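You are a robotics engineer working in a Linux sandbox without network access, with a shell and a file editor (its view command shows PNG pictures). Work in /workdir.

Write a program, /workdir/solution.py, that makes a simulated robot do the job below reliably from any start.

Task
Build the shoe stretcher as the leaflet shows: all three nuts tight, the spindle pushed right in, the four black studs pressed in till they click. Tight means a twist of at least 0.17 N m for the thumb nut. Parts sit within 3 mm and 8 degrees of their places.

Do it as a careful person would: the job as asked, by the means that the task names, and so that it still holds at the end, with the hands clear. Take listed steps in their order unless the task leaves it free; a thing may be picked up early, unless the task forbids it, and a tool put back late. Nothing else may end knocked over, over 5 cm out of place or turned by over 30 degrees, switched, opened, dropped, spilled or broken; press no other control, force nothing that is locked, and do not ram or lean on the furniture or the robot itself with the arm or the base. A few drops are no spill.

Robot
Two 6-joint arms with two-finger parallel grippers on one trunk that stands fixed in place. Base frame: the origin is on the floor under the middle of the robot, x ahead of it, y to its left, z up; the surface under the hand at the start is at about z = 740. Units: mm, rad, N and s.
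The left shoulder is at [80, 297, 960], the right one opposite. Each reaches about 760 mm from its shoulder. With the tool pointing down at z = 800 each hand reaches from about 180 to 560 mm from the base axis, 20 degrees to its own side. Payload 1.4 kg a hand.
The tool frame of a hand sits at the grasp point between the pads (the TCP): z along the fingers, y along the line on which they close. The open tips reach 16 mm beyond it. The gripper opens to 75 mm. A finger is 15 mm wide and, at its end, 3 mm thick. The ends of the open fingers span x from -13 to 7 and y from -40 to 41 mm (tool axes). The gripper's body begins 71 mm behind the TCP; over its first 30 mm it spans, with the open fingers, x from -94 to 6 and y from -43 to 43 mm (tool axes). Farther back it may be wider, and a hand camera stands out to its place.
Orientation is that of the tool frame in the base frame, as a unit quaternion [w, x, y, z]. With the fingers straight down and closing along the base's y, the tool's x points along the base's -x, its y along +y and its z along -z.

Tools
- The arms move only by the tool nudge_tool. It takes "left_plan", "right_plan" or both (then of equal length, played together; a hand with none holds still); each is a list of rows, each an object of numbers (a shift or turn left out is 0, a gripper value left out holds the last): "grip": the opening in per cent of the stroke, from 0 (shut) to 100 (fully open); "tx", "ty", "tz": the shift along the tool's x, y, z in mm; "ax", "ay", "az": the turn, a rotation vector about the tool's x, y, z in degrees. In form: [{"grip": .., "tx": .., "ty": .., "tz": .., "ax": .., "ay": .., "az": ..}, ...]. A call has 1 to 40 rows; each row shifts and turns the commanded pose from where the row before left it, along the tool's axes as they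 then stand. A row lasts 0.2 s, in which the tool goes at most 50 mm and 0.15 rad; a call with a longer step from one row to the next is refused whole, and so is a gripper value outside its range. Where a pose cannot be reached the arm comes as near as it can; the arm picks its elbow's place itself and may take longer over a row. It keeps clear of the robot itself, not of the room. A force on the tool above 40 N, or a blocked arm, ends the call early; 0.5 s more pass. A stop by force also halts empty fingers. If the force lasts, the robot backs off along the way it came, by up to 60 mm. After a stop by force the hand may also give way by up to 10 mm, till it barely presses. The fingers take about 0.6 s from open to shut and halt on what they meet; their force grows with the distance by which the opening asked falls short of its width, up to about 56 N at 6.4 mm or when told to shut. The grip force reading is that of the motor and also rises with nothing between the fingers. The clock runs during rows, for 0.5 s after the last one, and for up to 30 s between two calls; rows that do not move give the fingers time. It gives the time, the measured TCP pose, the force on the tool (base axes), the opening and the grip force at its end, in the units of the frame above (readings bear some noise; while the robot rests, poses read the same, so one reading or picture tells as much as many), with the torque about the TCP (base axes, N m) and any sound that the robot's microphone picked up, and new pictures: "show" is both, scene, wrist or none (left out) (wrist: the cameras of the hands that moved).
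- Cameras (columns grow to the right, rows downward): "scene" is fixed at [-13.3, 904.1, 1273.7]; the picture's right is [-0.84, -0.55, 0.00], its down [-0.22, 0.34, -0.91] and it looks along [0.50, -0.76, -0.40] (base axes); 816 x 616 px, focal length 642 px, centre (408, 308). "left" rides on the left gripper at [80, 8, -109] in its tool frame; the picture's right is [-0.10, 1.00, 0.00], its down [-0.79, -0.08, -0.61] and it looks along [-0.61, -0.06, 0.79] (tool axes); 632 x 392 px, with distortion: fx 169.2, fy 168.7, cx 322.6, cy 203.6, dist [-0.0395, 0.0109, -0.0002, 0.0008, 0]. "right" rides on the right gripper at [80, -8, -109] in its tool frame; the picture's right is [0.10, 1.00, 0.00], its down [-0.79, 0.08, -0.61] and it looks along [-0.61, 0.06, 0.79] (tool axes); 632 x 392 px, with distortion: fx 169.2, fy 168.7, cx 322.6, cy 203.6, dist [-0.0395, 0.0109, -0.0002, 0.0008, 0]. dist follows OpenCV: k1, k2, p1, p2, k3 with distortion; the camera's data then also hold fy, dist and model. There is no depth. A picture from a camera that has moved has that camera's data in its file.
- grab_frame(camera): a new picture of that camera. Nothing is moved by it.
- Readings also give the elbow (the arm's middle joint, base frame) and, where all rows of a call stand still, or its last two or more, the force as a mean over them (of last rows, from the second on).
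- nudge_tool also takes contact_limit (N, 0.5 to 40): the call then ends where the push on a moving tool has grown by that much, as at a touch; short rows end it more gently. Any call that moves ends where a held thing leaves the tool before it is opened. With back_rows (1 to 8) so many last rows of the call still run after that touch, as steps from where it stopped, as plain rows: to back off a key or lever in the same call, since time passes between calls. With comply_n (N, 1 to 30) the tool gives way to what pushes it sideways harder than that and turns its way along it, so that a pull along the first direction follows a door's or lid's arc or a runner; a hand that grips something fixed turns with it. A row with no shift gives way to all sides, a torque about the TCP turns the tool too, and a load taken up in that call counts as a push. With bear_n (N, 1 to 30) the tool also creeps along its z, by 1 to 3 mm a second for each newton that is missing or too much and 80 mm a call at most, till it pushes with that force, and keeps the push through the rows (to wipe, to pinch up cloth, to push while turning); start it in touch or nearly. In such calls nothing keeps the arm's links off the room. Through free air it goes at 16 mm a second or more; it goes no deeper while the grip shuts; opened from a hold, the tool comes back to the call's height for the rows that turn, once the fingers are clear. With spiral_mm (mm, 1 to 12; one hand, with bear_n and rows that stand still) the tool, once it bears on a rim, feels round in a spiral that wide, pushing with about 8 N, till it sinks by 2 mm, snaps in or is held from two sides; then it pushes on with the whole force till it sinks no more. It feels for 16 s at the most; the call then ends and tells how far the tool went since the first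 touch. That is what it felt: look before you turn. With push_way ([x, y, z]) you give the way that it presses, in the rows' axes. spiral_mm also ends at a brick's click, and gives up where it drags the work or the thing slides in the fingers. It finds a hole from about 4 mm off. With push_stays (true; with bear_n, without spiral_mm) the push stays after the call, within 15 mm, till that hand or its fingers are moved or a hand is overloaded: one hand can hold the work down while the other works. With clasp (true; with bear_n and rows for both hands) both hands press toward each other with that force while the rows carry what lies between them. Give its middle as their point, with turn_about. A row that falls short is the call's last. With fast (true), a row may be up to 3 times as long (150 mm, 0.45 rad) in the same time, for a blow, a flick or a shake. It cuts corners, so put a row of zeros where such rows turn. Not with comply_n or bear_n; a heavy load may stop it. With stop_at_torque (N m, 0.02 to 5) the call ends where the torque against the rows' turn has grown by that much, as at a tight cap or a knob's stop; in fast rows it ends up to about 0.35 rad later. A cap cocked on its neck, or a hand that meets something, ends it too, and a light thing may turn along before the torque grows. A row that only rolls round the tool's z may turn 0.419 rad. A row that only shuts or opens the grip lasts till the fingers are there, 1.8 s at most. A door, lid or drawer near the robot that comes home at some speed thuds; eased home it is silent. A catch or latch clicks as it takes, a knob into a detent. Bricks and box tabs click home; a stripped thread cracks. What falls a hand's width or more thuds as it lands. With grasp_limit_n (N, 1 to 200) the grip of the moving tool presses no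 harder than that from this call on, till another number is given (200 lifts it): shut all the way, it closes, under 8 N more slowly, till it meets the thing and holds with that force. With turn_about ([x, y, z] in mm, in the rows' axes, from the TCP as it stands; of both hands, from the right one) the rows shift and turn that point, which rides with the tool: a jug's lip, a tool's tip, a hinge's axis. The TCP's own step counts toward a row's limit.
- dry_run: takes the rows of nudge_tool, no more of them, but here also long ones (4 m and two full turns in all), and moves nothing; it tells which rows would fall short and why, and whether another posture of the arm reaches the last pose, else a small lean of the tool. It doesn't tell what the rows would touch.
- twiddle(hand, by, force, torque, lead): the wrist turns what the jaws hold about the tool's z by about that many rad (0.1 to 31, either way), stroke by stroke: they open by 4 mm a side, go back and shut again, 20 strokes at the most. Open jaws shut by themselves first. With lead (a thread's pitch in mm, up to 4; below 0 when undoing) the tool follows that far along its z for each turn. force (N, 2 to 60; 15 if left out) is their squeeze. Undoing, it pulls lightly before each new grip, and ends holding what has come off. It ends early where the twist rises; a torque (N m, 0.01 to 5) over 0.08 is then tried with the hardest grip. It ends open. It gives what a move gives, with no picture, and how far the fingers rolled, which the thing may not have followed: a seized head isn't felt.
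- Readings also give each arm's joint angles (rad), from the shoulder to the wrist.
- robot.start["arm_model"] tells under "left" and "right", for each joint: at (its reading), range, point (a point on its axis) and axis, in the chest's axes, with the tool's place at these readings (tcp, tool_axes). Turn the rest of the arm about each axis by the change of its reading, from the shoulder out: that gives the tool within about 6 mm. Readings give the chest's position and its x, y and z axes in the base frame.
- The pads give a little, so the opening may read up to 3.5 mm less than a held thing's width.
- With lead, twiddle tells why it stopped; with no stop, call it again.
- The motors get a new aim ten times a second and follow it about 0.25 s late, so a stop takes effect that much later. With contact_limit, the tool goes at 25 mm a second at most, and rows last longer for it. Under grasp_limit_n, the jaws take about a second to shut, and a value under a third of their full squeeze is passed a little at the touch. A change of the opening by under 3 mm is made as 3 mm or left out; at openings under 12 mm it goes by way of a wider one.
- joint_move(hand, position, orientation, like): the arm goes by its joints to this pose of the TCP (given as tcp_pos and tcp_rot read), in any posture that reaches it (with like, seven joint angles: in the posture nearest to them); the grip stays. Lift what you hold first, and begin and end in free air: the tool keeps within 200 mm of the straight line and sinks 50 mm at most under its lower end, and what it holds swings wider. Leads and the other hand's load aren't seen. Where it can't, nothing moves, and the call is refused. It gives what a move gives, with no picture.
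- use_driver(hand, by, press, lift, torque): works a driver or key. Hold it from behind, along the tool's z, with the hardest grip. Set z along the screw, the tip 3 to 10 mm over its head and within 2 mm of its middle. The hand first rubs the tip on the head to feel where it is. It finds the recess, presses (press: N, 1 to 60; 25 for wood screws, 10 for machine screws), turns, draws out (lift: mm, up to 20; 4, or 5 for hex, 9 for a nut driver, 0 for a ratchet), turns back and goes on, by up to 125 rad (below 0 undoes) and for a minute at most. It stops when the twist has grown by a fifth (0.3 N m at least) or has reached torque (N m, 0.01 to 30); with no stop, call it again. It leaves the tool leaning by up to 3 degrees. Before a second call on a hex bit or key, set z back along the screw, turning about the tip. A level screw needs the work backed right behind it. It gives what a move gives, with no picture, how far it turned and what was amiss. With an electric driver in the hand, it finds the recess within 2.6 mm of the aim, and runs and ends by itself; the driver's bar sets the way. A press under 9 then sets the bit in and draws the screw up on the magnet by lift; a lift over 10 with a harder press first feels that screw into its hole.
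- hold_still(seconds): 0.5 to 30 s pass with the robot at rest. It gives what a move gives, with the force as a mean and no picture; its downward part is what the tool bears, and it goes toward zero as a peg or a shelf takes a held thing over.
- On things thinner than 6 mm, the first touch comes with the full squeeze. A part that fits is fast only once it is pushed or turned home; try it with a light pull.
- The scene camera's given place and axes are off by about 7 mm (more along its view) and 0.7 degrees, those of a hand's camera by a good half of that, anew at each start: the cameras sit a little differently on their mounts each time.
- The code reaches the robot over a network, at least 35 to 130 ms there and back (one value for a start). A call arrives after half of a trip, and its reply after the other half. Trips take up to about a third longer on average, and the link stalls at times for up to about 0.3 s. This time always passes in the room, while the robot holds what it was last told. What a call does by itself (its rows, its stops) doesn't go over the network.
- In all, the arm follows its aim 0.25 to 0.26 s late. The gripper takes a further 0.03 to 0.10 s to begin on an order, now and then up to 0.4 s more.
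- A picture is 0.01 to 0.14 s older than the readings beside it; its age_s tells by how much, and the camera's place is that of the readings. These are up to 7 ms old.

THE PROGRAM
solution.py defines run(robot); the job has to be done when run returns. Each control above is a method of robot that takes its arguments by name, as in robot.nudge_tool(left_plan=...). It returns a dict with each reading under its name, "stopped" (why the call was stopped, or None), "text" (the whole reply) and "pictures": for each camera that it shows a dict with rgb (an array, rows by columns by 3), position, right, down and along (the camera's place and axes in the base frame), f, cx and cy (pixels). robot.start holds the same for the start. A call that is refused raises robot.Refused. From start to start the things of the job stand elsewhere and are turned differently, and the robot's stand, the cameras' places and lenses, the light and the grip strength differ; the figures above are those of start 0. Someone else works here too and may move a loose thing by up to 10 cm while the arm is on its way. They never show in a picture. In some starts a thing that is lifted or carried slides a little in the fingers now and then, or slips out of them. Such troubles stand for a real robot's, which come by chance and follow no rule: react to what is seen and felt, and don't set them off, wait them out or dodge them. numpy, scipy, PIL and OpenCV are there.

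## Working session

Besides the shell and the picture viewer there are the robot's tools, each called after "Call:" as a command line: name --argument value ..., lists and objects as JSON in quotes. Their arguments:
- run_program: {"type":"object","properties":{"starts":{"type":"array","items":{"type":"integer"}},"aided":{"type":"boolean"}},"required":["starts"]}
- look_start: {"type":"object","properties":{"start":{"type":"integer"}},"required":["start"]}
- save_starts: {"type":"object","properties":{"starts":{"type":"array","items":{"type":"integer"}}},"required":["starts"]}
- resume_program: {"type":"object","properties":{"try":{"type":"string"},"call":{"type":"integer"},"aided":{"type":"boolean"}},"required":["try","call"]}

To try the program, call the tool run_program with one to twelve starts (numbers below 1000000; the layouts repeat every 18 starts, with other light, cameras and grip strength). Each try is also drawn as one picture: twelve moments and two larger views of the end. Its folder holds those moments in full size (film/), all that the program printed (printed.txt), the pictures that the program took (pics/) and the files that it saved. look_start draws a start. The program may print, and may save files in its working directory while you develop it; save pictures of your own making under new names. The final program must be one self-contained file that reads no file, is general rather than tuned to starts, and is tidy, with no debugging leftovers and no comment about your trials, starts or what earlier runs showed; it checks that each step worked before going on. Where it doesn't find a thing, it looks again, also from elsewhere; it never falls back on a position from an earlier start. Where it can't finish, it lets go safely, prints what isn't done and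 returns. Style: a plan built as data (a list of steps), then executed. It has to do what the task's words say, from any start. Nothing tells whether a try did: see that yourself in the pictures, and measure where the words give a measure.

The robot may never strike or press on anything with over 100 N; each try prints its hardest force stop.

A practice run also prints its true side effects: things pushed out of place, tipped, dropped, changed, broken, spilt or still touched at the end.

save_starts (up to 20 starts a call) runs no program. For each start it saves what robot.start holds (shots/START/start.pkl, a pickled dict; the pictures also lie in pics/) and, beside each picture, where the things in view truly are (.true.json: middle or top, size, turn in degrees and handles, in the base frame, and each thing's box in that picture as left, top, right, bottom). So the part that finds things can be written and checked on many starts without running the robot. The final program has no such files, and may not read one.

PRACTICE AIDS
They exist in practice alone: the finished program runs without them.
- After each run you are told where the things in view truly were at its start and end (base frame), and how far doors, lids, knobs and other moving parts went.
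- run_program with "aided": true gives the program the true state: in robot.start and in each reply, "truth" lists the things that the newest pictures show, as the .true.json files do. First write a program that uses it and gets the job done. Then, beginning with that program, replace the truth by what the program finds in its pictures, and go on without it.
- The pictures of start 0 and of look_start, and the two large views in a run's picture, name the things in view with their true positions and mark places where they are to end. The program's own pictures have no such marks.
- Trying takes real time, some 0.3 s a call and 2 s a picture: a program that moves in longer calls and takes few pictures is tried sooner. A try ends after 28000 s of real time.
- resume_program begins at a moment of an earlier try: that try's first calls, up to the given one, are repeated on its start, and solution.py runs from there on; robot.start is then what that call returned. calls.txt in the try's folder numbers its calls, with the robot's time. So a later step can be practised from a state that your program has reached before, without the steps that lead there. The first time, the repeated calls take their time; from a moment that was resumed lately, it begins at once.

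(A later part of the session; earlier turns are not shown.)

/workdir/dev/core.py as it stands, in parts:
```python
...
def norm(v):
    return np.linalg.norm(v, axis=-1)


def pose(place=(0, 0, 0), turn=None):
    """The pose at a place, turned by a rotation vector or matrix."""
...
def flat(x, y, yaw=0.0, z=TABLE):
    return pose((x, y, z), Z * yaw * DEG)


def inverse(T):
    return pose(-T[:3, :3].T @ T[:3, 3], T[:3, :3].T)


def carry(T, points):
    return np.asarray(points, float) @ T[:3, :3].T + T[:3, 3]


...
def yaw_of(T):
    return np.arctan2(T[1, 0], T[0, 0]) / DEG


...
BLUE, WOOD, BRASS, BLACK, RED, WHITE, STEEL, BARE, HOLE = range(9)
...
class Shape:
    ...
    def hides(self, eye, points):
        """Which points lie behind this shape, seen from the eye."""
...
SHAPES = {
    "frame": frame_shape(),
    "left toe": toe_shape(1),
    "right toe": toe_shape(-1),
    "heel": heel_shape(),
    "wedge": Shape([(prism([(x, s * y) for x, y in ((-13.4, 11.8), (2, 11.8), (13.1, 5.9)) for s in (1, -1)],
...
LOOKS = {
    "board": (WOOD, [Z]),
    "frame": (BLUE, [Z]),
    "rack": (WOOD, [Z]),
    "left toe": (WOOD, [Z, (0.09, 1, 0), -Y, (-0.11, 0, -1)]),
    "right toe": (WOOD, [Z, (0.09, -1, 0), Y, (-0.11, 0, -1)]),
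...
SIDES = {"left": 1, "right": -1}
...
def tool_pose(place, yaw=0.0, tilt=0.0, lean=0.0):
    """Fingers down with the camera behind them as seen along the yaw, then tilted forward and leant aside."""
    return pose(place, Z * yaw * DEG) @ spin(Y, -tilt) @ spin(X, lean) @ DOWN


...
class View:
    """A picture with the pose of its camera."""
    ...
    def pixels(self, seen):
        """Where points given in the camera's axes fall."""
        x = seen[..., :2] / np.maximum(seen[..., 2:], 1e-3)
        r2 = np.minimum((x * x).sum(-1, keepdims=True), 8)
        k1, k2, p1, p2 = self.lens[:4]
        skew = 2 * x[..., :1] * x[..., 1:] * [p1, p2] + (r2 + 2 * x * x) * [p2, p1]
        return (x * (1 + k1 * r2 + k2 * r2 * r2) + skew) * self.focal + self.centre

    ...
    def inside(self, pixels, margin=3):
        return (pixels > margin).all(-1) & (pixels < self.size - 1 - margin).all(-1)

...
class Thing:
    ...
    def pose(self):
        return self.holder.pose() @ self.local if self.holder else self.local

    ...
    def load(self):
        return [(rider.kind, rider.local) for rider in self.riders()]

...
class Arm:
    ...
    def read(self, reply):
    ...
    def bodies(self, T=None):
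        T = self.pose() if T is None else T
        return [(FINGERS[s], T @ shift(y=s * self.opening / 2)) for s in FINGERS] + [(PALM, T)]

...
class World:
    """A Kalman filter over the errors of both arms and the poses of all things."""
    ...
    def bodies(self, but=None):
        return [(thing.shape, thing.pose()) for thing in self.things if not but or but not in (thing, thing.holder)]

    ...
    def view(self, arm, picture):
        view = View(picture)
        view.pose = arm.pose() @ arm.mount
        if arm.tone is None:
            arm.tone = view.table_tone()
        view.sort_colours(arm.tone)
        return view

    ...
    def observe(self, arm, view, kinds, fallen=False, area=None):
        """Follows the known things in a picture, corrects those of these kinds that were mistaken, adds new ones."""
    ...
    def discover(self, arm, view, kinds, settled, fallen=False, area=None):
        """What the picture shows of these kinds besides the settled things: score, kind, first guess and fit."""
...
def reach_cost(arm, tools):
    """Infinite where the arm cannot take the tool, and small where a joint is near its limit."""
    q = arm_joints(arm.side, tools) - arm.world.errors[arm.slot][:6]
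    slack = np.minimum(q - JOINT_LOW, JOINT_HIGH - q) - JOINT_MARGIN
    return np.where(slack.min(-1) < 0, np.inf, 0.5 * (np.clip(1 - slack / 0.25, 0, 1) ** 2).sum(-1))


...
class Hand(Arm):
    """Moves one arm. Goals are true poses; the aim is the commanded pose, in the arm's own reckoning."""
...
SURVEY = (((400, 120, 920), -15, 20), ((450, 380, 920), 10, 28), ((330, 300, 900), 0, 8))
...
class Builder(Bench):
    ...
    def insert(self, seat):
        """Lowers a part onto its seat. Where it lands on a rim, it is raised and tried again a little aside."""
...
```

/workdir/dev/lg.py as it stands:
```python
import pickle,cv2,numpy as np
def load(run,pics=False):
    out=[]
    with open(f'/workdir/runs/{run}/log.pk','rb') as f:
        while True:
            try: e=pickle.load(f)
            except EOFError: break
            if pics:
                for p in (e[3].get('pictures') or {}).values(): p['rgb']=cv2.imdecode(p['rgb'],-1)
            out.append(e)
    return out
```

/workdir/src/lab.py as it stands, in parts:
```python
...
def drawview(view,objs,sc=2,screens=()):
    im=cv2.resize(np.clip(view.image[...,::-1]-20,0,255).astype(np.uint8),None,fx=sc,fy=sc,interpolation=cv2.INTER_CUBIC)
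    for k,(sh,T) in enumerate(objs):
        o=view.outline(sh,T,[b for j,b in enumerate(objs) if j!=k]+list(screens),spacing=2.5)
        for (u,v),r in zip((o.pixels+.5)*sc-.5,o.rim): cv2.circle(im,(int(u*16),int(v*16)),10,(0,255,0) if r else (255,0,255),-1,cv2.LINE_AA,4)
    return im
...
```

```bash
cd /workdir; head -c 2500 w/layouts.txt; echo; cat dev/det3.py; cat src/p3_see.py | sed -n 1,270p
```

```text
start 0
    stretcher frame [473.0, 122.0, 766.0] [216.0, 61.0, 51.0] -100.0 0 [740.0, 791.0]
    left toe block [648.0, -169.0, 758.0] [132.0, 41.0, 37.0] -105.0 0 [740.0, 777.0]
    right toe block [549.0, -120.0, 758.0] [132.0, 41.0, 37.0] -106.0 0 [740.0, 777.0]
    brass bearing [715.0, 503.0, 755.0] [22.0, 20.0, 30.0] -21.0 0 [740.0, 770.0]
    wedge [409.0, 319.0, 760.0] [27.0, 24.0, 40.0] 163.0 0 [740.0, 780.0]
    heel block [481.0, 387.0, 757.0] [36.0, 50.0, 34.0] -124.0 0 [740.0, 774.0]
    link plate [592.0, 283.0, 760.0] [24.0, 64.0, 4.0] -3.0 0 [758.0, 762.0]
    spindle [658.0, 359.0, 764.0] [240.0, 26.0, 26.0] -93.0 9 [749.0, 779.0]
    pressure stud [334.0, -91.0, 758.0] [16.0, 16.0, 20.0] -90.0 0 [748.0, 768.0]
    pressure stud [334.0, -127.0, 758.0] [16.0, 16.0, 20.0] -90.0 0 [748.0, 768.0]
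    pressure stud [334.0, -163.0, 758.0] [16.0, 16.0, 20.0] -90.0 0 [748.0, 768.0]
    pressure stud [333.0, -199.0, 758.0] [16.0, 16.0, 20.0] -90.0 0 [748.0, 768.0]
    thumb nut [424.0, -143.0, 747.0] [23.0, 23.0, 14.0] 97.0 0 [740.0, 754.0]
    thumb nut [421.0, -74.0, 747.0] [23.0, 23.0, 14.0] 131.0 0 [740.0, 754.0]
    thumb nut [477.0, -318.0, 747.0] [23.0, 23.0, 14.0] -124.0 0 [740.0, 754.0]
    black plug [362.0, -498.0, 746.0] [12.0, 12.0, 52.0] -90.0 90 [740.0, 752.0]
start 1
    stretcher frame [328.0, 138.0, 766.0] [216.0, 61.0, 51.0] -178.0 0 [740.0, 791.0]
    left toe block [563.0, -359.0, 758.0] [132.0, 41.0, 37.0] -82.0 0 [740.0, 777.0]
    right toe block [448.0, -304.0, 758.0] [132.0, 41.0, 37.0] -87.0 0 [740.0, 777.0]
    brass bearing [370.0, 43.0, 755.0] [22.0, 20.0, 30.0] -62.0 0 [740.0, 770.0]
    wedge [283.0, 206.0, 760.0] [27.0, 24.0, 40.0] 104.0 0 [740.0, 780.0]
    heel block [458.0, -39.0, 757.0] [36.0, 50.0, 34.0] -155.0 0 [740.0, 774.0]
    link plate [528.0, 137.0, 760.0] [24.0, 64.0, 4.0] 8.0 0 [758.0, 762.0]
    spindle [577.0, 224.0, 764.0] [240.0, 26.0, 26.0] -82.0 9 [749.0, 779.0]
    pressure stud [237.0, -305.0, 758.0] [16.0, 16.0, 20.0] -85.0 0 [748.0, 768.0]
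    pressure stud [241.0, -340.0, 758.0] [16.0, 16.0, 20.0] -85.0 0 [748.0, 768.0]
    pressure stud [244.0, -376.0, 758.0] [16.0, 16.0, 20.0] -85.0 0 [748.0, 768.0]
    pressure stud [247.0, -412.0, 758.0] [16.0, 16.0, 20.0] -85.0 0 [748.0, 768.0]
    thumb nut [348.0, -224.0, 747.0] [23.0, 23.0, 14.0] -131.0 0 [740.0, 754.0]
    thumb nut [278.0, -235.0, 747.0] [23.0, 23.0, 14.0] -63.0 0 [740.0, 754.0]
    thumb nut [380.0, -408.0, 747.0] [23.0, 23.0, 1
from cstat import *
import sys
KN=[k for k in LOOKS if k not in('stud','link','spindle')]
def survey(s,order=(4,5,2,9,10,7),verbose=False):
    log=load(f'018_start{s}'); fk=Fake(log); w=World(); L,R=Hand(w,'left',fk),Hand(w,'right',fk); w.arms=[L,R]; views=[]
    for i in order:
        r=log[i+1][2]
        for a in w.arms: a.read(r)
        a=[a for a in w.arms if a.name in r['pictures']][0]; v=w.view(a,r['pictures'][a.name]); w.observe(a,v,KN); views.append((a,a.reading,v))
        if verbose: print('  ',i,' '.join(f'{t.kind[:5]}{t.score:.2f}/{t.credit:.2f}' for t in w.things if not t.holder))
    return w,views,log
if __name__=='__main__':
  for s in map(int,sys.argv[1:]):
    t0=time.time(); w,views,log=survey(s,verbose=len(sys.argv)==2); o=''
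    tr=[(NAMES[t['name']],truepose(t)) for t in alltruth(log) if t['name'] in NAMES]
    for k,T in tr:
        c=[t for t in w.things if t.kind==k]
        if not c: o+=f' !{k}'; continue
        t=min(c,key=lambda t:norm(t.pose()[:3,3]-T[:3,3])); d,an=gap_between(t.shape.alike(t.pose(),T),T)
        o+=f' {k[:3]}{d:.0f}/{an:.0f}'
    print(s,f'{time.time()-t0:.0f}s',o)


# ---------------------------------------------------------------- pictures

def sample(image, pixels):
    pixels = pixels.astype(np.float32)
    return cv2.remap(image, pixels[..., 0], pixels[..., 1], cv2.INTER_LINEAR, borderMode=cv2.BORDER_REPLICATE)


def step_up(value, width):
    return 0.5 + 0.5 * np.tanh(value / width)


@dataclass
class Outline:
    """Edge points of a shape in a picture."""
    points: np.ndarray
    pixels: np.ndarray
    normals: np.ndarray
    rim: np.ndarray
    colour: np.ndarray
    weight: np.ndarray


class View:
    """A picture with the pose of its camera."""

    def __init__(self, picture):
        self.focal = np.array([picture["f"], picture.get("fy", picture["f"])])
        self.centre = np.array([picture["cx"], picture["cy"]]) - 0.5
        self.lens = np.array(picture.get("dist", [0] * 5), float)
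        self.image = cv2.GaussianBlur(np.asarray(picture["rgb"], np.float32) + 20, (0, 0), 0.5)
        self.size = np.array(self.image.shape[1::-1])
        axes = np.array([picture["right"], picture["down"], picture["along"]]).T
        self.pose = pose(picture["position"], Rotation.from_matrix(axes).as_matrix())
        self.colours, self.blurred = None, {}

    def pixels(self, seen):
        """Where points given in the camera's axes fall."""
        x = seen[..., :2] / np.maximum(seen[..., 2:], 1e-3)
        r2 = np.minimum((x * x).sum(-1, keepdims=True), 8)
        k1, k2, p1, p2 = self.lens[:4]
        skew = 2 * x[..., :1] * x[..., 1:] * [p1, p2] + (r2 + 2 * x * x) * [p2, p1]
        return (x * (1 + k1 * r2 + k2 * r2 * r2) + skew) * self.focal + self.centre

    def project(self, points):
        return self.pixels(carry(inverse(self.pose), points))

    def inside(self, pixels, margin=3):
        return (pixels > margin).all(-1) & (pixels < self.size - 1 - margin).all(-1)

    def ground(self, pixels, height=TABLE):
        """Where the pixels' rays meet a level plane; rays that miss it end far away."""
        matrix = np.array([[self.focal[0], 0, self.centre[0]], [0, self.focal[1], self.centre[1]], [0, 0, 1]])
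        x = cv2.undistortPointsIter(np.asarray(pixels, float).reshape(-1, 1, 2), matrix, self.lens,
                                    None, None, (1, 20, 0)).reshape(-1, 2)
        rays = np.c_[x, np.ones(len(x))] @ self.pose[:3, :3].T
        return self.pose[:3, 3] + rays * (height - self.pose[2, 3]) / np.minimum(rays[:, 2:], -1e-3)

    def table_tone(self, known=None):
        """The colour of the bare table, as logarithms; a known tone picks the pixels that show it."""
        grid = np.mgrid[10:self.size[0]:12, 10:self.size[1] // 2:6].reshape(2, -1).T
        tones = np.log(self.image[grid[:, 1], grid[:, 0]])
        if known is None:
            ahead = tones[(np.abs(self.ground(grid)[:, :2] - (600, 0)) < (200, 330)).all(1)]
            ahead = ahead[ahead.mean(1) > np.median(ahead.mean(1)) - 0.25]
            known = ahead[np.argsort(ahead[:, 0] - ahead[:, 2])[len(ahead) // 4]]
        bare = (np.ptp(tones - known, axis=1) < 0.06) & (np.abs((tones - known).mean(1)) < 0.35)
        return np.median(tones[bare], 0) if bare.sum() > 100 else known

    def sort_colours(self, tone):
        """Rates every pixel for each material, by how it differs from the table's tone."""
        r, g, b = np.moveaxis(np.log(self.image) - self.table_tone(tone), 2, 0).astype(np.float32)
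        warmth, flush, level = r - b, r - 2 * g + b, (r + g + b) / 3
        warm, blue = step_up(warmth - 0.24, 0.08), step_up(-warmth - 0.3, 0.14)
        red, brass = warm * step_up(flush - 0.2, 0.1), warm * step_up(-flush - 0.24, 0.08)
        black = step_up(-level - 0.38, 0.14) * step_up(0.3 - np.abs(warmth), 0.06)
        maps = {BLUE: blue, WOOD: warm - red - brass, BRASS: brass, BLACK: black, RED: red, STEEL: 1 - warm,
                WHITE: step_up(level - 0.2, 0.08) * step_up(0.08 - np.abs(warmth - 0.14), 0.02),
                BARE: step_up(0.055 - np.hypot(warmth, flush), 0.015) * step_up(0.38 - np.abs(level), 0.05)}
        self.colours = np.stack([maps[c] for c in sorted(maps)], -1)

    def soft_colours(self, blur):
        if blur not in self.blurred:
            self.blurred[blur] = cv2.GaussianBlur(self.colours, (0, 0), blur)
        return self.blurred[blur]

    def outline(self, shape, T, screens=(), spacing=1.5):
        """The shape's edge points that no screen, a (shape, pose) pair, hides."""
        eye = self.pose[:3, 3]
        i, rim = shape.visible(carry(inverse(T), eye))
        M = inverse(self.pose) @ T
        seen = carry(M, shape.points[i])
        pixels = self.pixels(seen)
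        along = (self.pixels(seen + 0.2 * shape.tangents[i] @ M[:3, :3].T) - pixels) / 0.2
        normals = unit(along[:, ::-1] * [1, -1])
        outward = shape.face_b[i] + shape.face_a[i] * (shape.colour[i] != HOLE)[:, None]
        normals *= np.sign(((self.pixels(seen + 0.2 * outward @ M[:3, :3].T) - pixels) * normals).sum(1))[:, None]
        weight = shape.lengths[i] * norm(along) / spacing
        keep = (seen[:, 2] > 15) & self.inside(pixels) & (i * 0.618034 % 1 < weight)
        points, middle = carry(T, shape.points[i]), carry(T, shape.middle) - eye
        for screen, S in screens:
            other = carry(S, screen.middle) - eye
            cone = screen.radius / norm(other) + shape.radius / norm(middle)
            if keep.any() and (cone > 0.9 or norm(unit(other) - unit(middle)) < 1.3 * cone):
                back = inverse(S)
                keep[keep] = ~screen.hides(carry(back, eye), carry(back, points[keep]))
        return Outline(points[keep], pixels[keep], normals[keep], rim[keep], shape.colour[i[keep]],
                       np.clip(weight[keep], 1, 2))

    def share_shown(self, shape, T, screens):
        share = self.outline(shape, T, screens).rim.sum() / max(self.outline(shape, T).rim.sum(), 1)
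        return share * self.inside(self.project(carry(T, shape.probes))).mean()

    def edges(self, outline, reach):
        """For each outline point, how far off the picture's nearest edge is and how strong it is."""
        steps = np.arange(-reach - 1, reach + 1.01, 0.5)
        lines = outline.pixels[:, None] + steps[:, None] * outline.normals[:, None]
        aside = outline.normals[:, None, ::-1] * [0.7, -0.7]
        profile = sum(sample(self.image, lines + k * aside) for k in (-1, 0, 1))
        change = (profile[:, 2:] - profile[:, :-2]) / profile.mean(1, keepdims=True)
        level = change.mean(2, keepdims=True)
        slope = np.sqrt(level[..., 0] ** 2 + 1.5 * ((change - level) ** 2).sum(2))
        inner, steps = slope[:, 1:-1], steps[2:-2]
        peaks = (inner >= slope[:, 2:]) & (inner > slope[:, :-2])
        best = np.argmax(peaks * np.sqrt(inner) * np.exp(-0.5 * (steps / (0.8 * reach)) ** 2), axis=1)
        rows = np.arange(len(best))
        a, b, c = (slope[rows, best + k] for k in range(3))
        offset = steps[best] + 0.25 * (a - c) / np.minimum(a - 2 * b + c, -1e-6)
        return np.clip(offset, -reach, reach), b * peaks.any(1)

    def evidence(self, outline, reach, T):
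        """Normal equations for the small move, in the axes of T, that lays the outline on the edges."""
        if len(outline.points) < 6:
            return np.zeros((6, 6)), np.zeros(6)
        offset, strength = self.edges(outline, reach)
        seen = carry(inverse(self.pose), outline.points)
        axes = (inverse(self.pose) @ T)[:3, :3].T
        slide = ((self.pixels(seen + 0.01 * axes[:, None]) - outline.pixels) * outline.normals).sum(2).T / 0.01
        rows = np.c_[np.cross(carry(inverse(T), outline.points), slide), slide]
        weight = outline.weight * np.clip((strength - 0.03) / 0.12, 0, 1) / (1 + (offset / max(reach / 3, 0.5)) ** 2) ** 2
        weight *= np.where(outline.colour == STEEL, 1.2, 2.0) * min(1, 4 / np.sqrt(len(weight)))
        return rows.T @ (rows * weight[:, None]), rows.T @ (weight * offset)

    def agreement(self, outline):
        """From 0 to 1: how well edges and colours bear the outline out."""
        if outline.rim.sum() < 6:
            return 0.0
        offset, strength = self.edges(outline, 2)
        hit = np.clip((strength - 0.03) / 0.05, 0, 1) * np.exp(-0.5 * (offset / 0.55) ** 2)
        spots = np.rint(outline.pixels - 1.3 * outline.normals).astype(int)[outline.rim]
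        filled = self.colours[spots[:, 1], spots[:, 0], outline.colour[outline.rim]].mean()
        return float(np.average(hit, weights=outline.weight * np.where(outline.rim, 1, 0.5)) * min(1, filled / 0.5))

    def search(self, outline, T, doubt, rounds=6, tries=250):
        """The pose near T that best fits the colours; doubt is a covariance of moves in the axes of T."""
        use = outline.rim & ((outline.colour != STEEL) | (outline.colour[outline.rim] == STEEL).all())
        if use.sum() < 6:
            return T
        points, normals, colour = carry(inverse(T), outline.points[use]), outline.normals[use], outline.colour[use]
        root, M = np.linalg.cholesky(doubt + 1e-10 * np.eye(6)), inverse(self.pose) @ T
        first = np.clip(np.sqrt(np.diag(doubt)[3:].max()) * self.focal[0] / norm(M[:3, 3]), 1, 6)
        mean, width, dice = np.zeros(6), np.ones(6), np.random.default_rng(0)
        for k in range(rounds):
            blur = max(1, round(first * 0.65 ** k))
            draws = mean + dice.normal(size=(tries, 6)) * width
            moves = draws @ root.T
            moved = points @ Rotation.from_rotvec(moves[:, :3]).as_matrix().transpose(0, 2, 1) + moves[:, None, 3:]
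            pixels, colours = self.pixels(carry(M, moved)), self.soft_colours(blur)
            spots = [np.clip(np.rint(pixels + s * blur * normals).astype(int), 0, self.size - 1) for s in (-1.2, 1.2)]
            within, without = (colours[p[..., 1], p[..., 0], colour] for p in spots)
            score = (within - without).mean(1) - 0.003 * (draws ** 2).sum(1)
            best = draws[np.argsort(-score)[:tries // 15]]
            mean, width = best.mean(0), 1.1 * best.std(0) + 0.1 * width
        return T @ nudge(root @ mean)

    def refine(self, shape, T, doubt, screens=(), reaches=(3, 2, 1.5)):
        """The pose near T that best fits the edges."""
        moved = np.zeros(6)
        for reach in reaches:
            H, g = self.evidence(self.outline(shape, T, screens), reach, T)
            step = np.linalg.solve(np.eye(6) + doubt @ H, doubt @ (g + H @ moved)) - moved
            T, moved = T @ nudge(step), moved + step
        return T

    def patches(self, shape, T, leave_out=None):
        """The convex pieces of the shape's silhouette, as corner pixels."""
        seen = [carry(inverse(self.pose) @ T, corners) for corners, colour in zip(shape.corners, shape.colours)
                if colour != leave_out]
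        seen = [points[points[:, 2] > 10] for points in seen]
        return [cv2.convexHull(self.pixels(points).astype(np.float32)) for points in seen if len(points) > 2]

    def cover(self, shape, T, colour, field, blob):
        """Slides a lying shape to where it covers most of a blob: gain in pixels, share filled, pose."""
        patches = self.patches(shape, T, None if colour == STEEL else STEEL)
        gain, share, step = slide(patches, field, blob)
        centre = carry(T, shape.body_centre(colour))
        start, end = self.ground(self.project(centre) + [0 * step, step], centre[2])
        return gain, share, shift(*end - start) @ T

    def guesses(self, shape, up, colour, field, blob, height):
        """Poses on a level surface in which the shape's silhouette fits a blob, each with its gain."""
        rest = shape.lying(up)
        centre = carry(rest, shape.body_centre(colour))
        spot = self.ground(blob, height + centre[2]).mean(0)
        upright = abs(unit(up) @ (Z if shape.axis is None else shape.axis)) > 0.99
        span = 360 if not upright else 1 if shape.axis is not None else 180 if shape.twofold else 360
        ring = [self.cover(shape, flat(*spot[:2], yaw, height) @ shift(*-centre[:2]) @ rest, colour, field, blob)
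                for yaw in range(0, span, 12)]
        for k, (gain, share, T) in enumerate(ring):
            if share > 0.15 and gain >= max(ring[k - 1][0], ring[(k + 1) % len(ring)][0]):
                for yaws in ((-5, 0, 5), (-2, 0, 2))[:1 + (shape.radius > 100)]:
                    turned = [spin(Z, yaw, carry(T, shape.middle)) @ T for yaw in yaws]
                    gain, share, T = max((self.cover(shape, T, colour, field, blob) for T in turned), key=lambda c: c[0])
                if share > 0.45:
                    yield gain, T

    def best_guesses(self, kind, shape, fallen, field, blob):
        colour, ups = LOOKS[kind]
        found = sorted((guess for up in ups[:None if fallen else 1]
                        for guess in self.guesses(shape, up, colour, field, blob, TABLE)), key=lambda guess: -guess[0])
        return [T for gain, T in found[:12 if fallen else 5] if gain > 0.8 * found[0][0]]

    def blobs(self, colour, free, area):
        """The pixels of each patch of a colour that borders on bare table, largest first."""
        mask = cv2.morphologyEx((self.colours[..., colour] > 0.5) * free, cv2.MORPH_OPEN, np.ones((3, 3)))
        _, labels, stats, middles = cv2.connectedComponentsWithStats(mask)
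        outside = cv2.dilate(mask, np.ones((5, 5))) == 0
        for k in 1 + np.argsort(-stats[1:, cv2.CC_STAT_AREA]):
            spot = self.ground(middles[k], TABLE + 12)[0]
            if stats[k, cv2.CC_STAT_AREA] >= 12 and within_reach(spot) and (not area or norm(spot - area[0]) < area[1]):
                around = outside & (cv2.dilate((labels == k).astype(np.uint8), np.ones((11, 11))) > 0)
                if self.colours[around, BARE].sum() > 0.2 * around.sum():
                    yield np.argwhere(labels == k)[:, ::-1]


def within_reach(spot):
    return spot[0] > 170 and abs(spot[1]) < 650 and min(norm((spot - arm_base(side))[:2]) for side in (1, -1)) < 800


def paint(patches, size, origin=0.0, scale=1.0):
    mask = np.zeros(np.array(size, int)[::-1], np.uint8)
    for patch in patches:
        cv2.fillConvexPoly(mask, np.rint(np.clip((patch - origin) * scale, -5e3, 5e3) * 8).astype(np.int32), 1, shift=3)
    return mask


def slide(patches, field, blob):
    """Slides a silhouette over a blob: the best sum and mean of the field under it, and the step to there."""
    corners = np.vstack(patches or [[(0, 0)]]).reshape(-1, 2)
    low, extent = corners.min(0), np.ptp(corners, axis=0)
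    if not 0.12 < extent.prod() / (np.ptp(blob, axis=0) + 1).prod() < 12 or extent.max() > 600:
        return 0, 0, np.zeros(2)
    scale = min(2.0, 36 / extent.max())
    inner = paint(patches, 2 * extent * scale + 6, low - 1.5 / scale, 2 * scale).astype(np.float32)
    inner = cv2.erode(inner, None, borderValue=0) / 2 + inner / 2
    inner = np.pad(cv2.resize(inner[:len(inner) // 2 * 2, :inner.shape[1] // 2 * 2], None, fx=0.5, fy=0.5), 1)
    template = inner - (cv2.dilate(inner, np.ones((5, 5))) - cv2.dilate(inner, None))
    margin = 0.5 * extent + 4 / scale
    origin, size = blob.min(0) - margin, (np.ptp(blob, axis=0) + 2 * margin) * scale + 2
    window = cv2.warpAffine(field, np.c_[np.eye(2), -origin] * scale, size.astype(int).tolist())
    _, gain, _, (x, y) = cv2.minMaxLoc(cv2.matchTemplate(window, template, cv2.TM_CCORR))
    share = (window[y:y + inner.shape[0], x:x + inner.shape[1]] * inner).sum() / max(inner.sum(), 1)
    return gain / np.abs(template).sum(), share, origin + (np.array([x, y]) + 2.25) / scale - low
```

```bash
cd /workdir; export OMP_NUM_THREADS=1; cat > w/cover.py <<'EOF'
import sys,re; sys.path.insert(0,'/workdir/dev')
from core import *; import lg
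L=lg.load('019_start2',True)
class F: start=L[0][3]
w=World(); hands=w.arms=[Hand(w,n,F) for n in SIDES]
pts=[]
for l in open('w/layouts.txt'):
    m=re.match(r'\s+(brass bearing|wedge|heel block|thumb nut|left toe block|right toe block|stretcher frame|pressure stud) \[([-\d.]+), ([-\d.]+), ([-\d.]+)\]',l)
    if m: pts.append([float(x) for x in m.groups()[1:]])
pts=np.array(pts); print(len(pts),pts.min(0),pts.max(0))
g=np.array([(x,y,750) for x in range(220,760,30) for y in range(-540,560,30)],float)
def qual(h,T,P):
    v=View(F.start['pictures'][h.name]); v.pose=T@h.mount; eye=v.pose[:3,3]
    seen=carry(inverse(v.pose),P); ok=v.inside(v.pixels(seen),12)&(seen[:,2]>0)
    for d in ((15,0,0),(-15,0,0),(0,15,0),(0,-15,0)):
        for sh,S in h.bodies(T): b=inverse(S); ok&=~sh.hides(carry(b,eye),carry(b,P+d))
    return np.where(ok,norm(P-eye),999)
def show(SV):
    Q=np.min([qual(h,tool_pose((x,y*h.side,z),yaw*h.side,tilt),g) for h in hands for (x,y,z),yaw,tilt in SV],0).reshape(18,-1)
    for r in Q[::-1]: print(''.join('#' if q>900 else str(int(q//100)) for q in r[::-1]))
    Q=np.min([qual(h,tool_pose((x,y*h.side,z),yaw*h.side,tilt),pts) for h in hands for (x,y,z),yaw,tilt in SV],0)
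    print(np.percentile(Q,[50,90,97,100]),[np.round(reach_cost(hands[0],tool_pose(p,yaw,tilt)),2) for p,yaw,tilt in SV])
show(SURVEY)
show((((400, 120, 920), -15, 20), ((450, 380, 920), 10, 28), ((290, 440, 900), -50, 5)))
show((((400, 120, 920), -15, 20), ((450, 380, 920), 10, 28), ((290, 440, 900), -60, 5),((260,150,900),10,0)))
EOF
python w/cover.py
```

```text
234 [ 199. -461.  747.] [763. 503. 766.]
6444444455444544555555554445544444446
6444444444444444444444444444444444456
4444444444444444444444444444444444444
4433333333444444444444444443333333444
3333333333333333444444433333333333333
3333333333333333334333333333333333333
3333333333333333333333333333333333333
3333222233333333333333333333322233333
3322222222333333333333333332222222233
3222222222222222333333222222222222223
2222222222222222233322222222222222223
2222222222222222223222222222222222222
3333222222222222222222222222222233333
3332222222222222222222222222222223333
3332222222222233222222332222222222333
3322222222222233332333322222222222333
3322222222222233333333322222222222233
#########222223333#3333222222########
[276.34052017 361.60729796 456.57068422 999.        ] [np.float64(0.0), np.float64(0.0), np.float64(0.0)]
5444444455444544555555554445544444445
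5444444444444444444444444444444444455
4444444444444444444444444444444444444
4433333333444444444444444443333333444
3333333333333333444444433333333333333
3333333333333333334333333333333333333
3333333333333333333333333333333333333
3333222233333333333333333333322233333
3322222222333333333333333332222222233
3222222222222222333333222222222222223
2222222222222222233322222222222222223
2222222322222222223222222222322222222
2222233333222222222222222223333322222
2222223333344222222222222433333222222
2222222334444333222222334444333222222
22222223#4444333332333334444#32222222
22222223333###33#####333##33332222222
#222222333334444#####444433333222222#
[310.09186284 451.01974149 507.53498176 999.        ] [np.float64(0.0), np.float64(0.0), np.float64(0.0)]
5444444455444544555555554445544444445
5444444444444444444444444444444444455
4444444444444444444444444444444444444
4433333333444444444444444443333333444
3333333333333333444444433333333333333
3333333333333333334333333333333333333
3333333333333333333333333333333333333
3333222233333333333333333333322233333
3322222222333333333333333332222222233
3222222222222222333333222222222222223
2222222222222222233322222222222222223
2222222322222222223222222222322222222
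2222233333222222222222222223333322222
2222223333333222222222222333333222222
2222222333322222222222222233333222222
2222222332222222222222222223332222222
2222222332222222223222222222332222222
4222222322222222222222222222332222224
[291.51664058 376.67488454 434.51711867 511.518694  ] [np.float64(0.0), np.float64(0.0), np.float64(0.0), np.float64(0.0)]
```

```bash
cd /workdir; export OMP_NUM_THREADS=1; head -30 runs/019_start2/trace.txt | cut -c1-220; python - <<'EOF'
import sys; sys.path.insert(0,'/workdir/dev')
import lg,cv2,numpy as np
L=lg.load('019_start2',True)
ims=[list(r['pictures'].values())[0]['rgb'] for n,name,k,r in L if name=='grab_frame'][:6]
cv2.imwrite('w/a.jpg',np.vstack([np.hstack(ims[i:i+2]) for i in (0,2,4)])[...,::-1])
EOF
```

```text
=== #0 t0 cpu2 look over the table 0
#3  observe all False board0.00 right0.00 left 0.00 nut0.00 nut0.00
#5  observe all False board0.74 right0.00 left 0.00 nut0.00 nut0.00
#7  observe all False board0.70 nut0.67 nut0.00 left 0.00 heel0.00 right0.00 beari0.00
#10  observe all False board0.61 nut0.00 nut0.00 left 0.84 heel0.89 right0.89 beari0.95
#12  observe all False board0.00 nut0.00 nut0.00 left 0.80 heel0.00 right0.81 beari0.00
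#14  observe all False board0.76 nut0.84 nut0.94 left 0.73 heel0.00 right0.80 beari0.93 rack0.00 nut0.00
#17  observe ['frame', 'wedge'] False frame0.00
#20  observe ['wedge'] False 
#23  observe ['wedge'] False 
#26  observe ['wedge'] False 
#29  observe ['wedge'] False 
#31  observe ['wedge'] False 
#33  observe ['wedge'] False 
#35  observe ['wedge'] False wedge0.00
=== #35 t87 cpu26 lay the frame 0
#35  site [320.   0. 740.] y-82
#35 plan frame [320. -83. 740.] y-145 left [298. -98. 790.] z[-0.  0. -1.] yaw-145 skew0 w54 o75
#37  look l frame:T0.71
#39  look l frame:T0.72
#41  grasped frame F[ 1. -1.  2.] Mz0.02 w53.1 lag[-0.6 -0.7 -2.9] off [ 0.3  0.3 -1.3]
#43  look l 
#43  choose frame True 0.76 moved [-0.1  0.2 -0.2  0.3 -0.  -0.5]
#43  set_down frame [320.   0. 740.] y-82
#45  look l frame:T0.75
#49  look l frame:T0.77
=== #49 t109 cpu28 fit the right toe block 0
#49 plan right toe [ 401. -293.  740.] y-95 right [ 406. -235.  779.] z[ 0.  0. -1.] yaw85 skew0 w22 o46
#52  look r right toe:T0.90
#52  observe ['heel', 'left toe', 'right toe'] False left 0.83 heel0.00 right0.90
```

View /workdir/w/a.jpg

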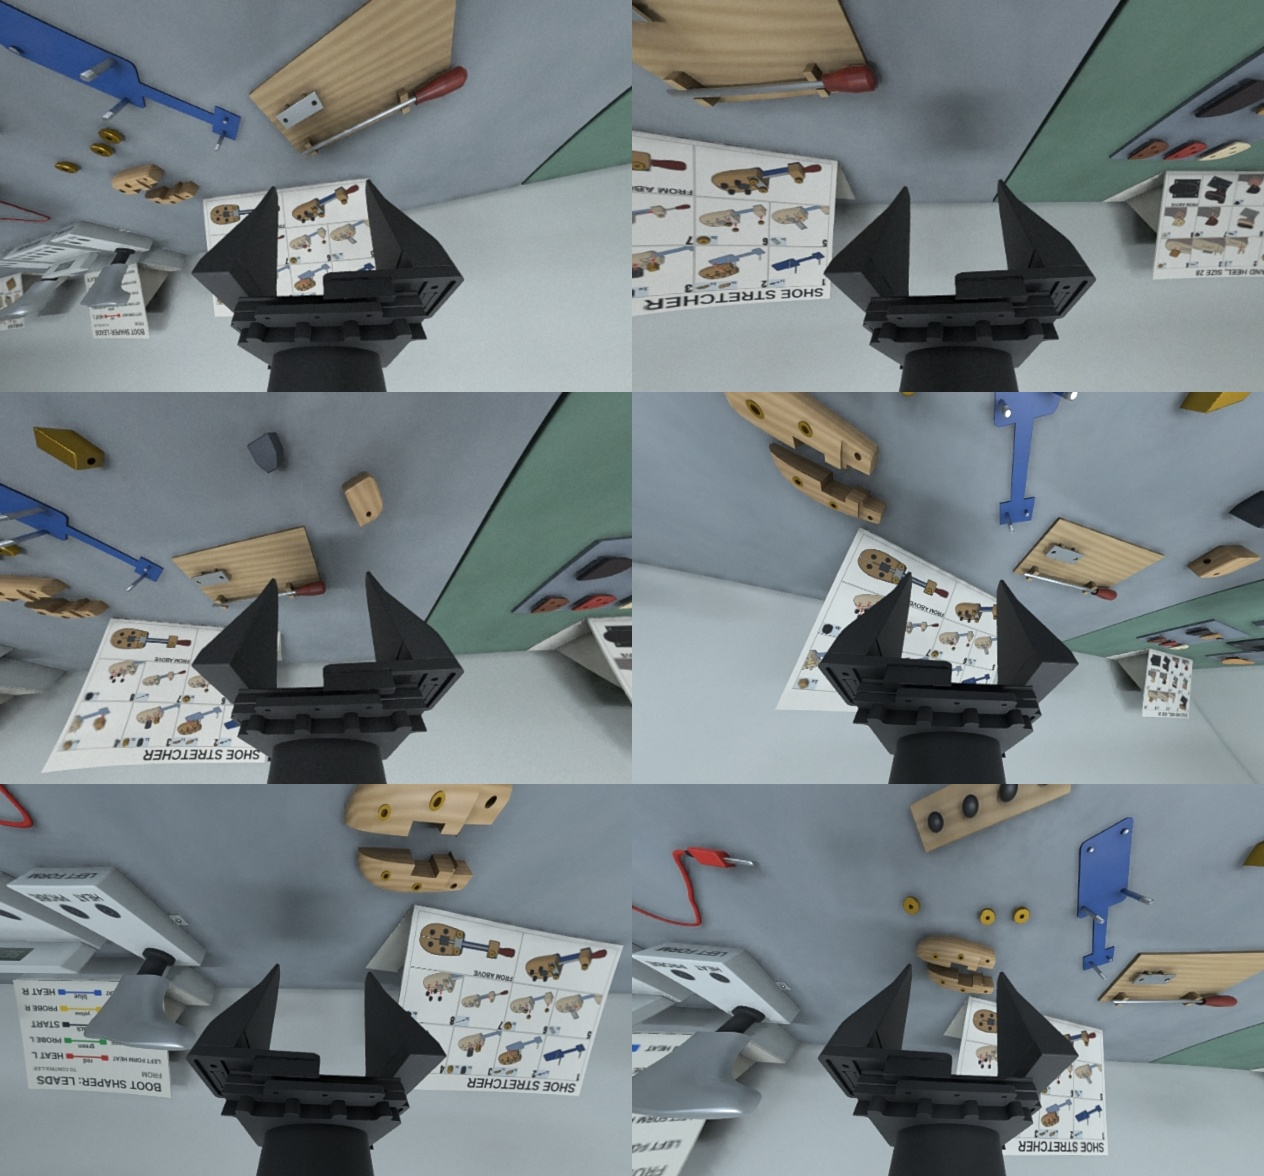

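```bash
cd /workdir; export OMP_NUM_THREADS=1; cat >> dev/lg.py <<'EOF'
class Fake:
    """replays logged replies in order, from after call n"""
    class Refused(Exception): pass
    def __init__(s,log,n=0):
        s.log=[e for e in log if e[0]>n]; s.replay=True; s.start=[e for e in log if e[0]<=n][-1][3]
    def __getattr__(s,name):
        def f(**k):
            if not s.log: raise SystemExit('log ended')
            e=s.log.pop(0)
            if e[1]!=name: raise SystemExit(f'log diverges at {e[0]}: {e[1]} vs {name}')
            if 'refused' in e[3]: raise s.Refused(e[3]['refused'])
            return e[3]
        return f
EOF
cat > w/s2.py <<'EOF'
import sys; sys.path.insert(0,'/workdir/dev')
from core import *; import lg, core
exec(open('/workdir/src/lab.py').read())
L=lg.load('019_start2',True)
w=World(); fk=lg.Fake(L); hands=w.arms=[Hand(w,n,fk) for n in SIDES]
ims=[]
old=World.try_out
def t(s,arm,view,shape,guess,screens):
    r=old(s,arm,view,shape,guess,screens); k=[k for k in SHAPES if SHAPES[k].planes[0] is shape.planes[0]][0]
    if k in('wedge','frame'): print('   try',k,show(guess),'%.2f'%r[0],show(r[1]))
    return r
World.try_out=t
for n,name,k,r in L[1:15]:
    if 'left_tcp_pos' in r:
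        for h in hands: h.read(r)
    if name=='grab_frame':
        h=hands[k['camera']=='right']; v=w.view(h,r['pictures'][h.name]); print(n,np.exp(h.tone))
        w.observe(h,v,[k for k in LOOKS if k not in("link","spindle","stud")])
        if n in(7,14): ims+=[np.hstack([np.clip(v.image-20,0,255),255*v.colours[...,[BLACK,BARE,BLUE]]])]
        if n==7: print(np.round(v.image[45:70:6,255:280:6].reshape(-1,3)).T, v.image[50,300])
cv2.imwrite('w/a.jpg',np.vstack(ims)[...,::-1])
EOF
python w/s2.py
```

```text
3 [141.  151.7 159.4]
5 [141.  151.7 159.4]
7 [141.  151.7 159.4]
[[113.  83.  96.  60.  83.  93.  93.  97.  62.  57.  94.  94.  96.  95.  59.  90.  91.  94.  90.  60.  94.  88.  89.  90.  59.]
 [120.  90. 101.  67.  86. 101.  99. 104.  67.  62. 100. 101. 102. 101.  63.  96.  98. 100.  97.  64. 101.  95.  95.  96.  63.]
 [126.  98. 111.  69.  91. 109. 109. 114.  72.  65. 109. 110. 112. 111.  66. 105. 107. 109. 105.  68. 109. 104. 103. 105.  67.]] [123.5 130.7 137.5]
10 [146.9 161.  171.4]
12 [146.9 161.  171.4]
14 [146.9 161.  171.4]
   try frame [347. -68. 740.] y-147 0.28 [334. -75. 740.] y-145
   try frame [349. -68. 740.] y33 0.15 [353. -60. 740.] y38[ WARN:0@9.076] global loadsave.cpp:1063 imwrite_ Unsupported depth image for selected encoder is fallbacked to CV_8U.
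```

View /workdir/w/a.jpg

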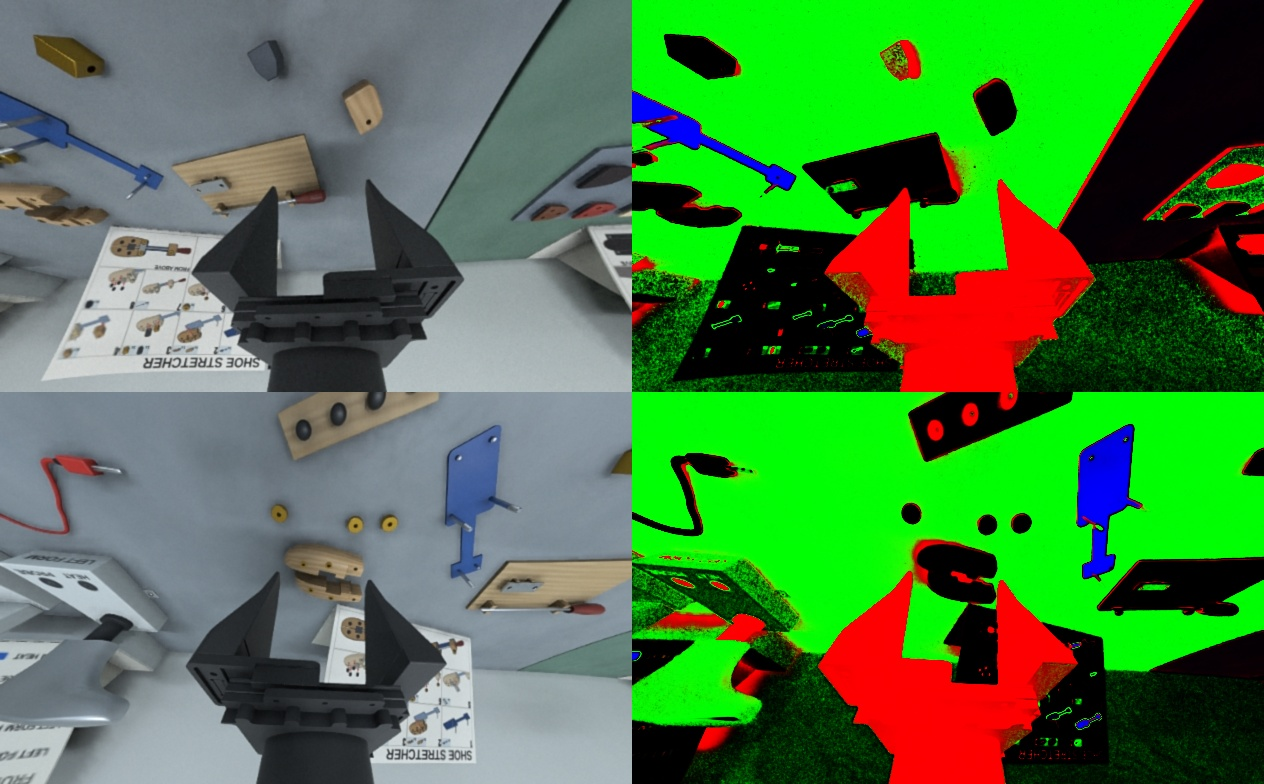

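```bash
cd /workdir; export OMP_NUM_THREADS=1; cat >> w/s2.py <<'EOF'
sh=SHAPES['frame']; T=flat(320,-83,-145)
old2=View.cover
def c(s,shape,T,colour,field,blob):
    r=old2(s,shape,T,colour,field,blob)
    if abs(yaw_of(T)+146)<15: print(show(T),'->',show(r[2]),'%.2f %.2f'%r[:2])
    return r
View.cover=c
list(w.discover(h,v,['frame'],w.things))
cv2.imwrite('w/a.jpg',drawview(v,[(sh,T),(sh,flat(347,-68,-147))],4)[:900,1500:2300])
EOF
python w/s2.py 2>&1 | tail -14
```

```text
[ 270. -117.  740.] y-156 -> [470. -41. 740.] y-156 0.21 -0.12
[ 270. -117.  740.] y-144 -> [379. -41. 740.] y-144 0.25 -0.06
[ 270. -117.  740.] y-132 -> [372. -28. 740.] y-132 0.30 0.07
[376. -45. 740.] y-156 -> [346. -86. 740.] y-156 0.32 0.33
[376. -45. 740.] y-144 -> [342. -72. 740.] y-144 0.55 0.60
[376. -45. 740.] y-132 -> [339. -76. 740.] y-132 0.34 0.32
[342. -72. 740.] y-149 -> [349. -70. 740.] y-149 0.48 0.44
[342. -72. 740.] y-144 -> [347. -63. 740.] y-144 0.46 0.44
[342. -72. 740.] y-139 -> [345. -64. 740.] y-139 0.37 0.38
[349. -70. 740.] y-151 -> [349. -73. 740.] y-151 0.46 0.43
[349. -70. 740.] y-149 -> [348. -71. 740.] y-149 0.50 0.47
[349. -70. 740.] y-147 -> [347. -68. 740.] y-147 0.51 0.50
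   try frame [347. -68. 740.] y-147 0.27 [334. -75. 740.] y-145
   try frame [349. -67. 740.] y33 0.13 [352. -61. 740.] y38
```

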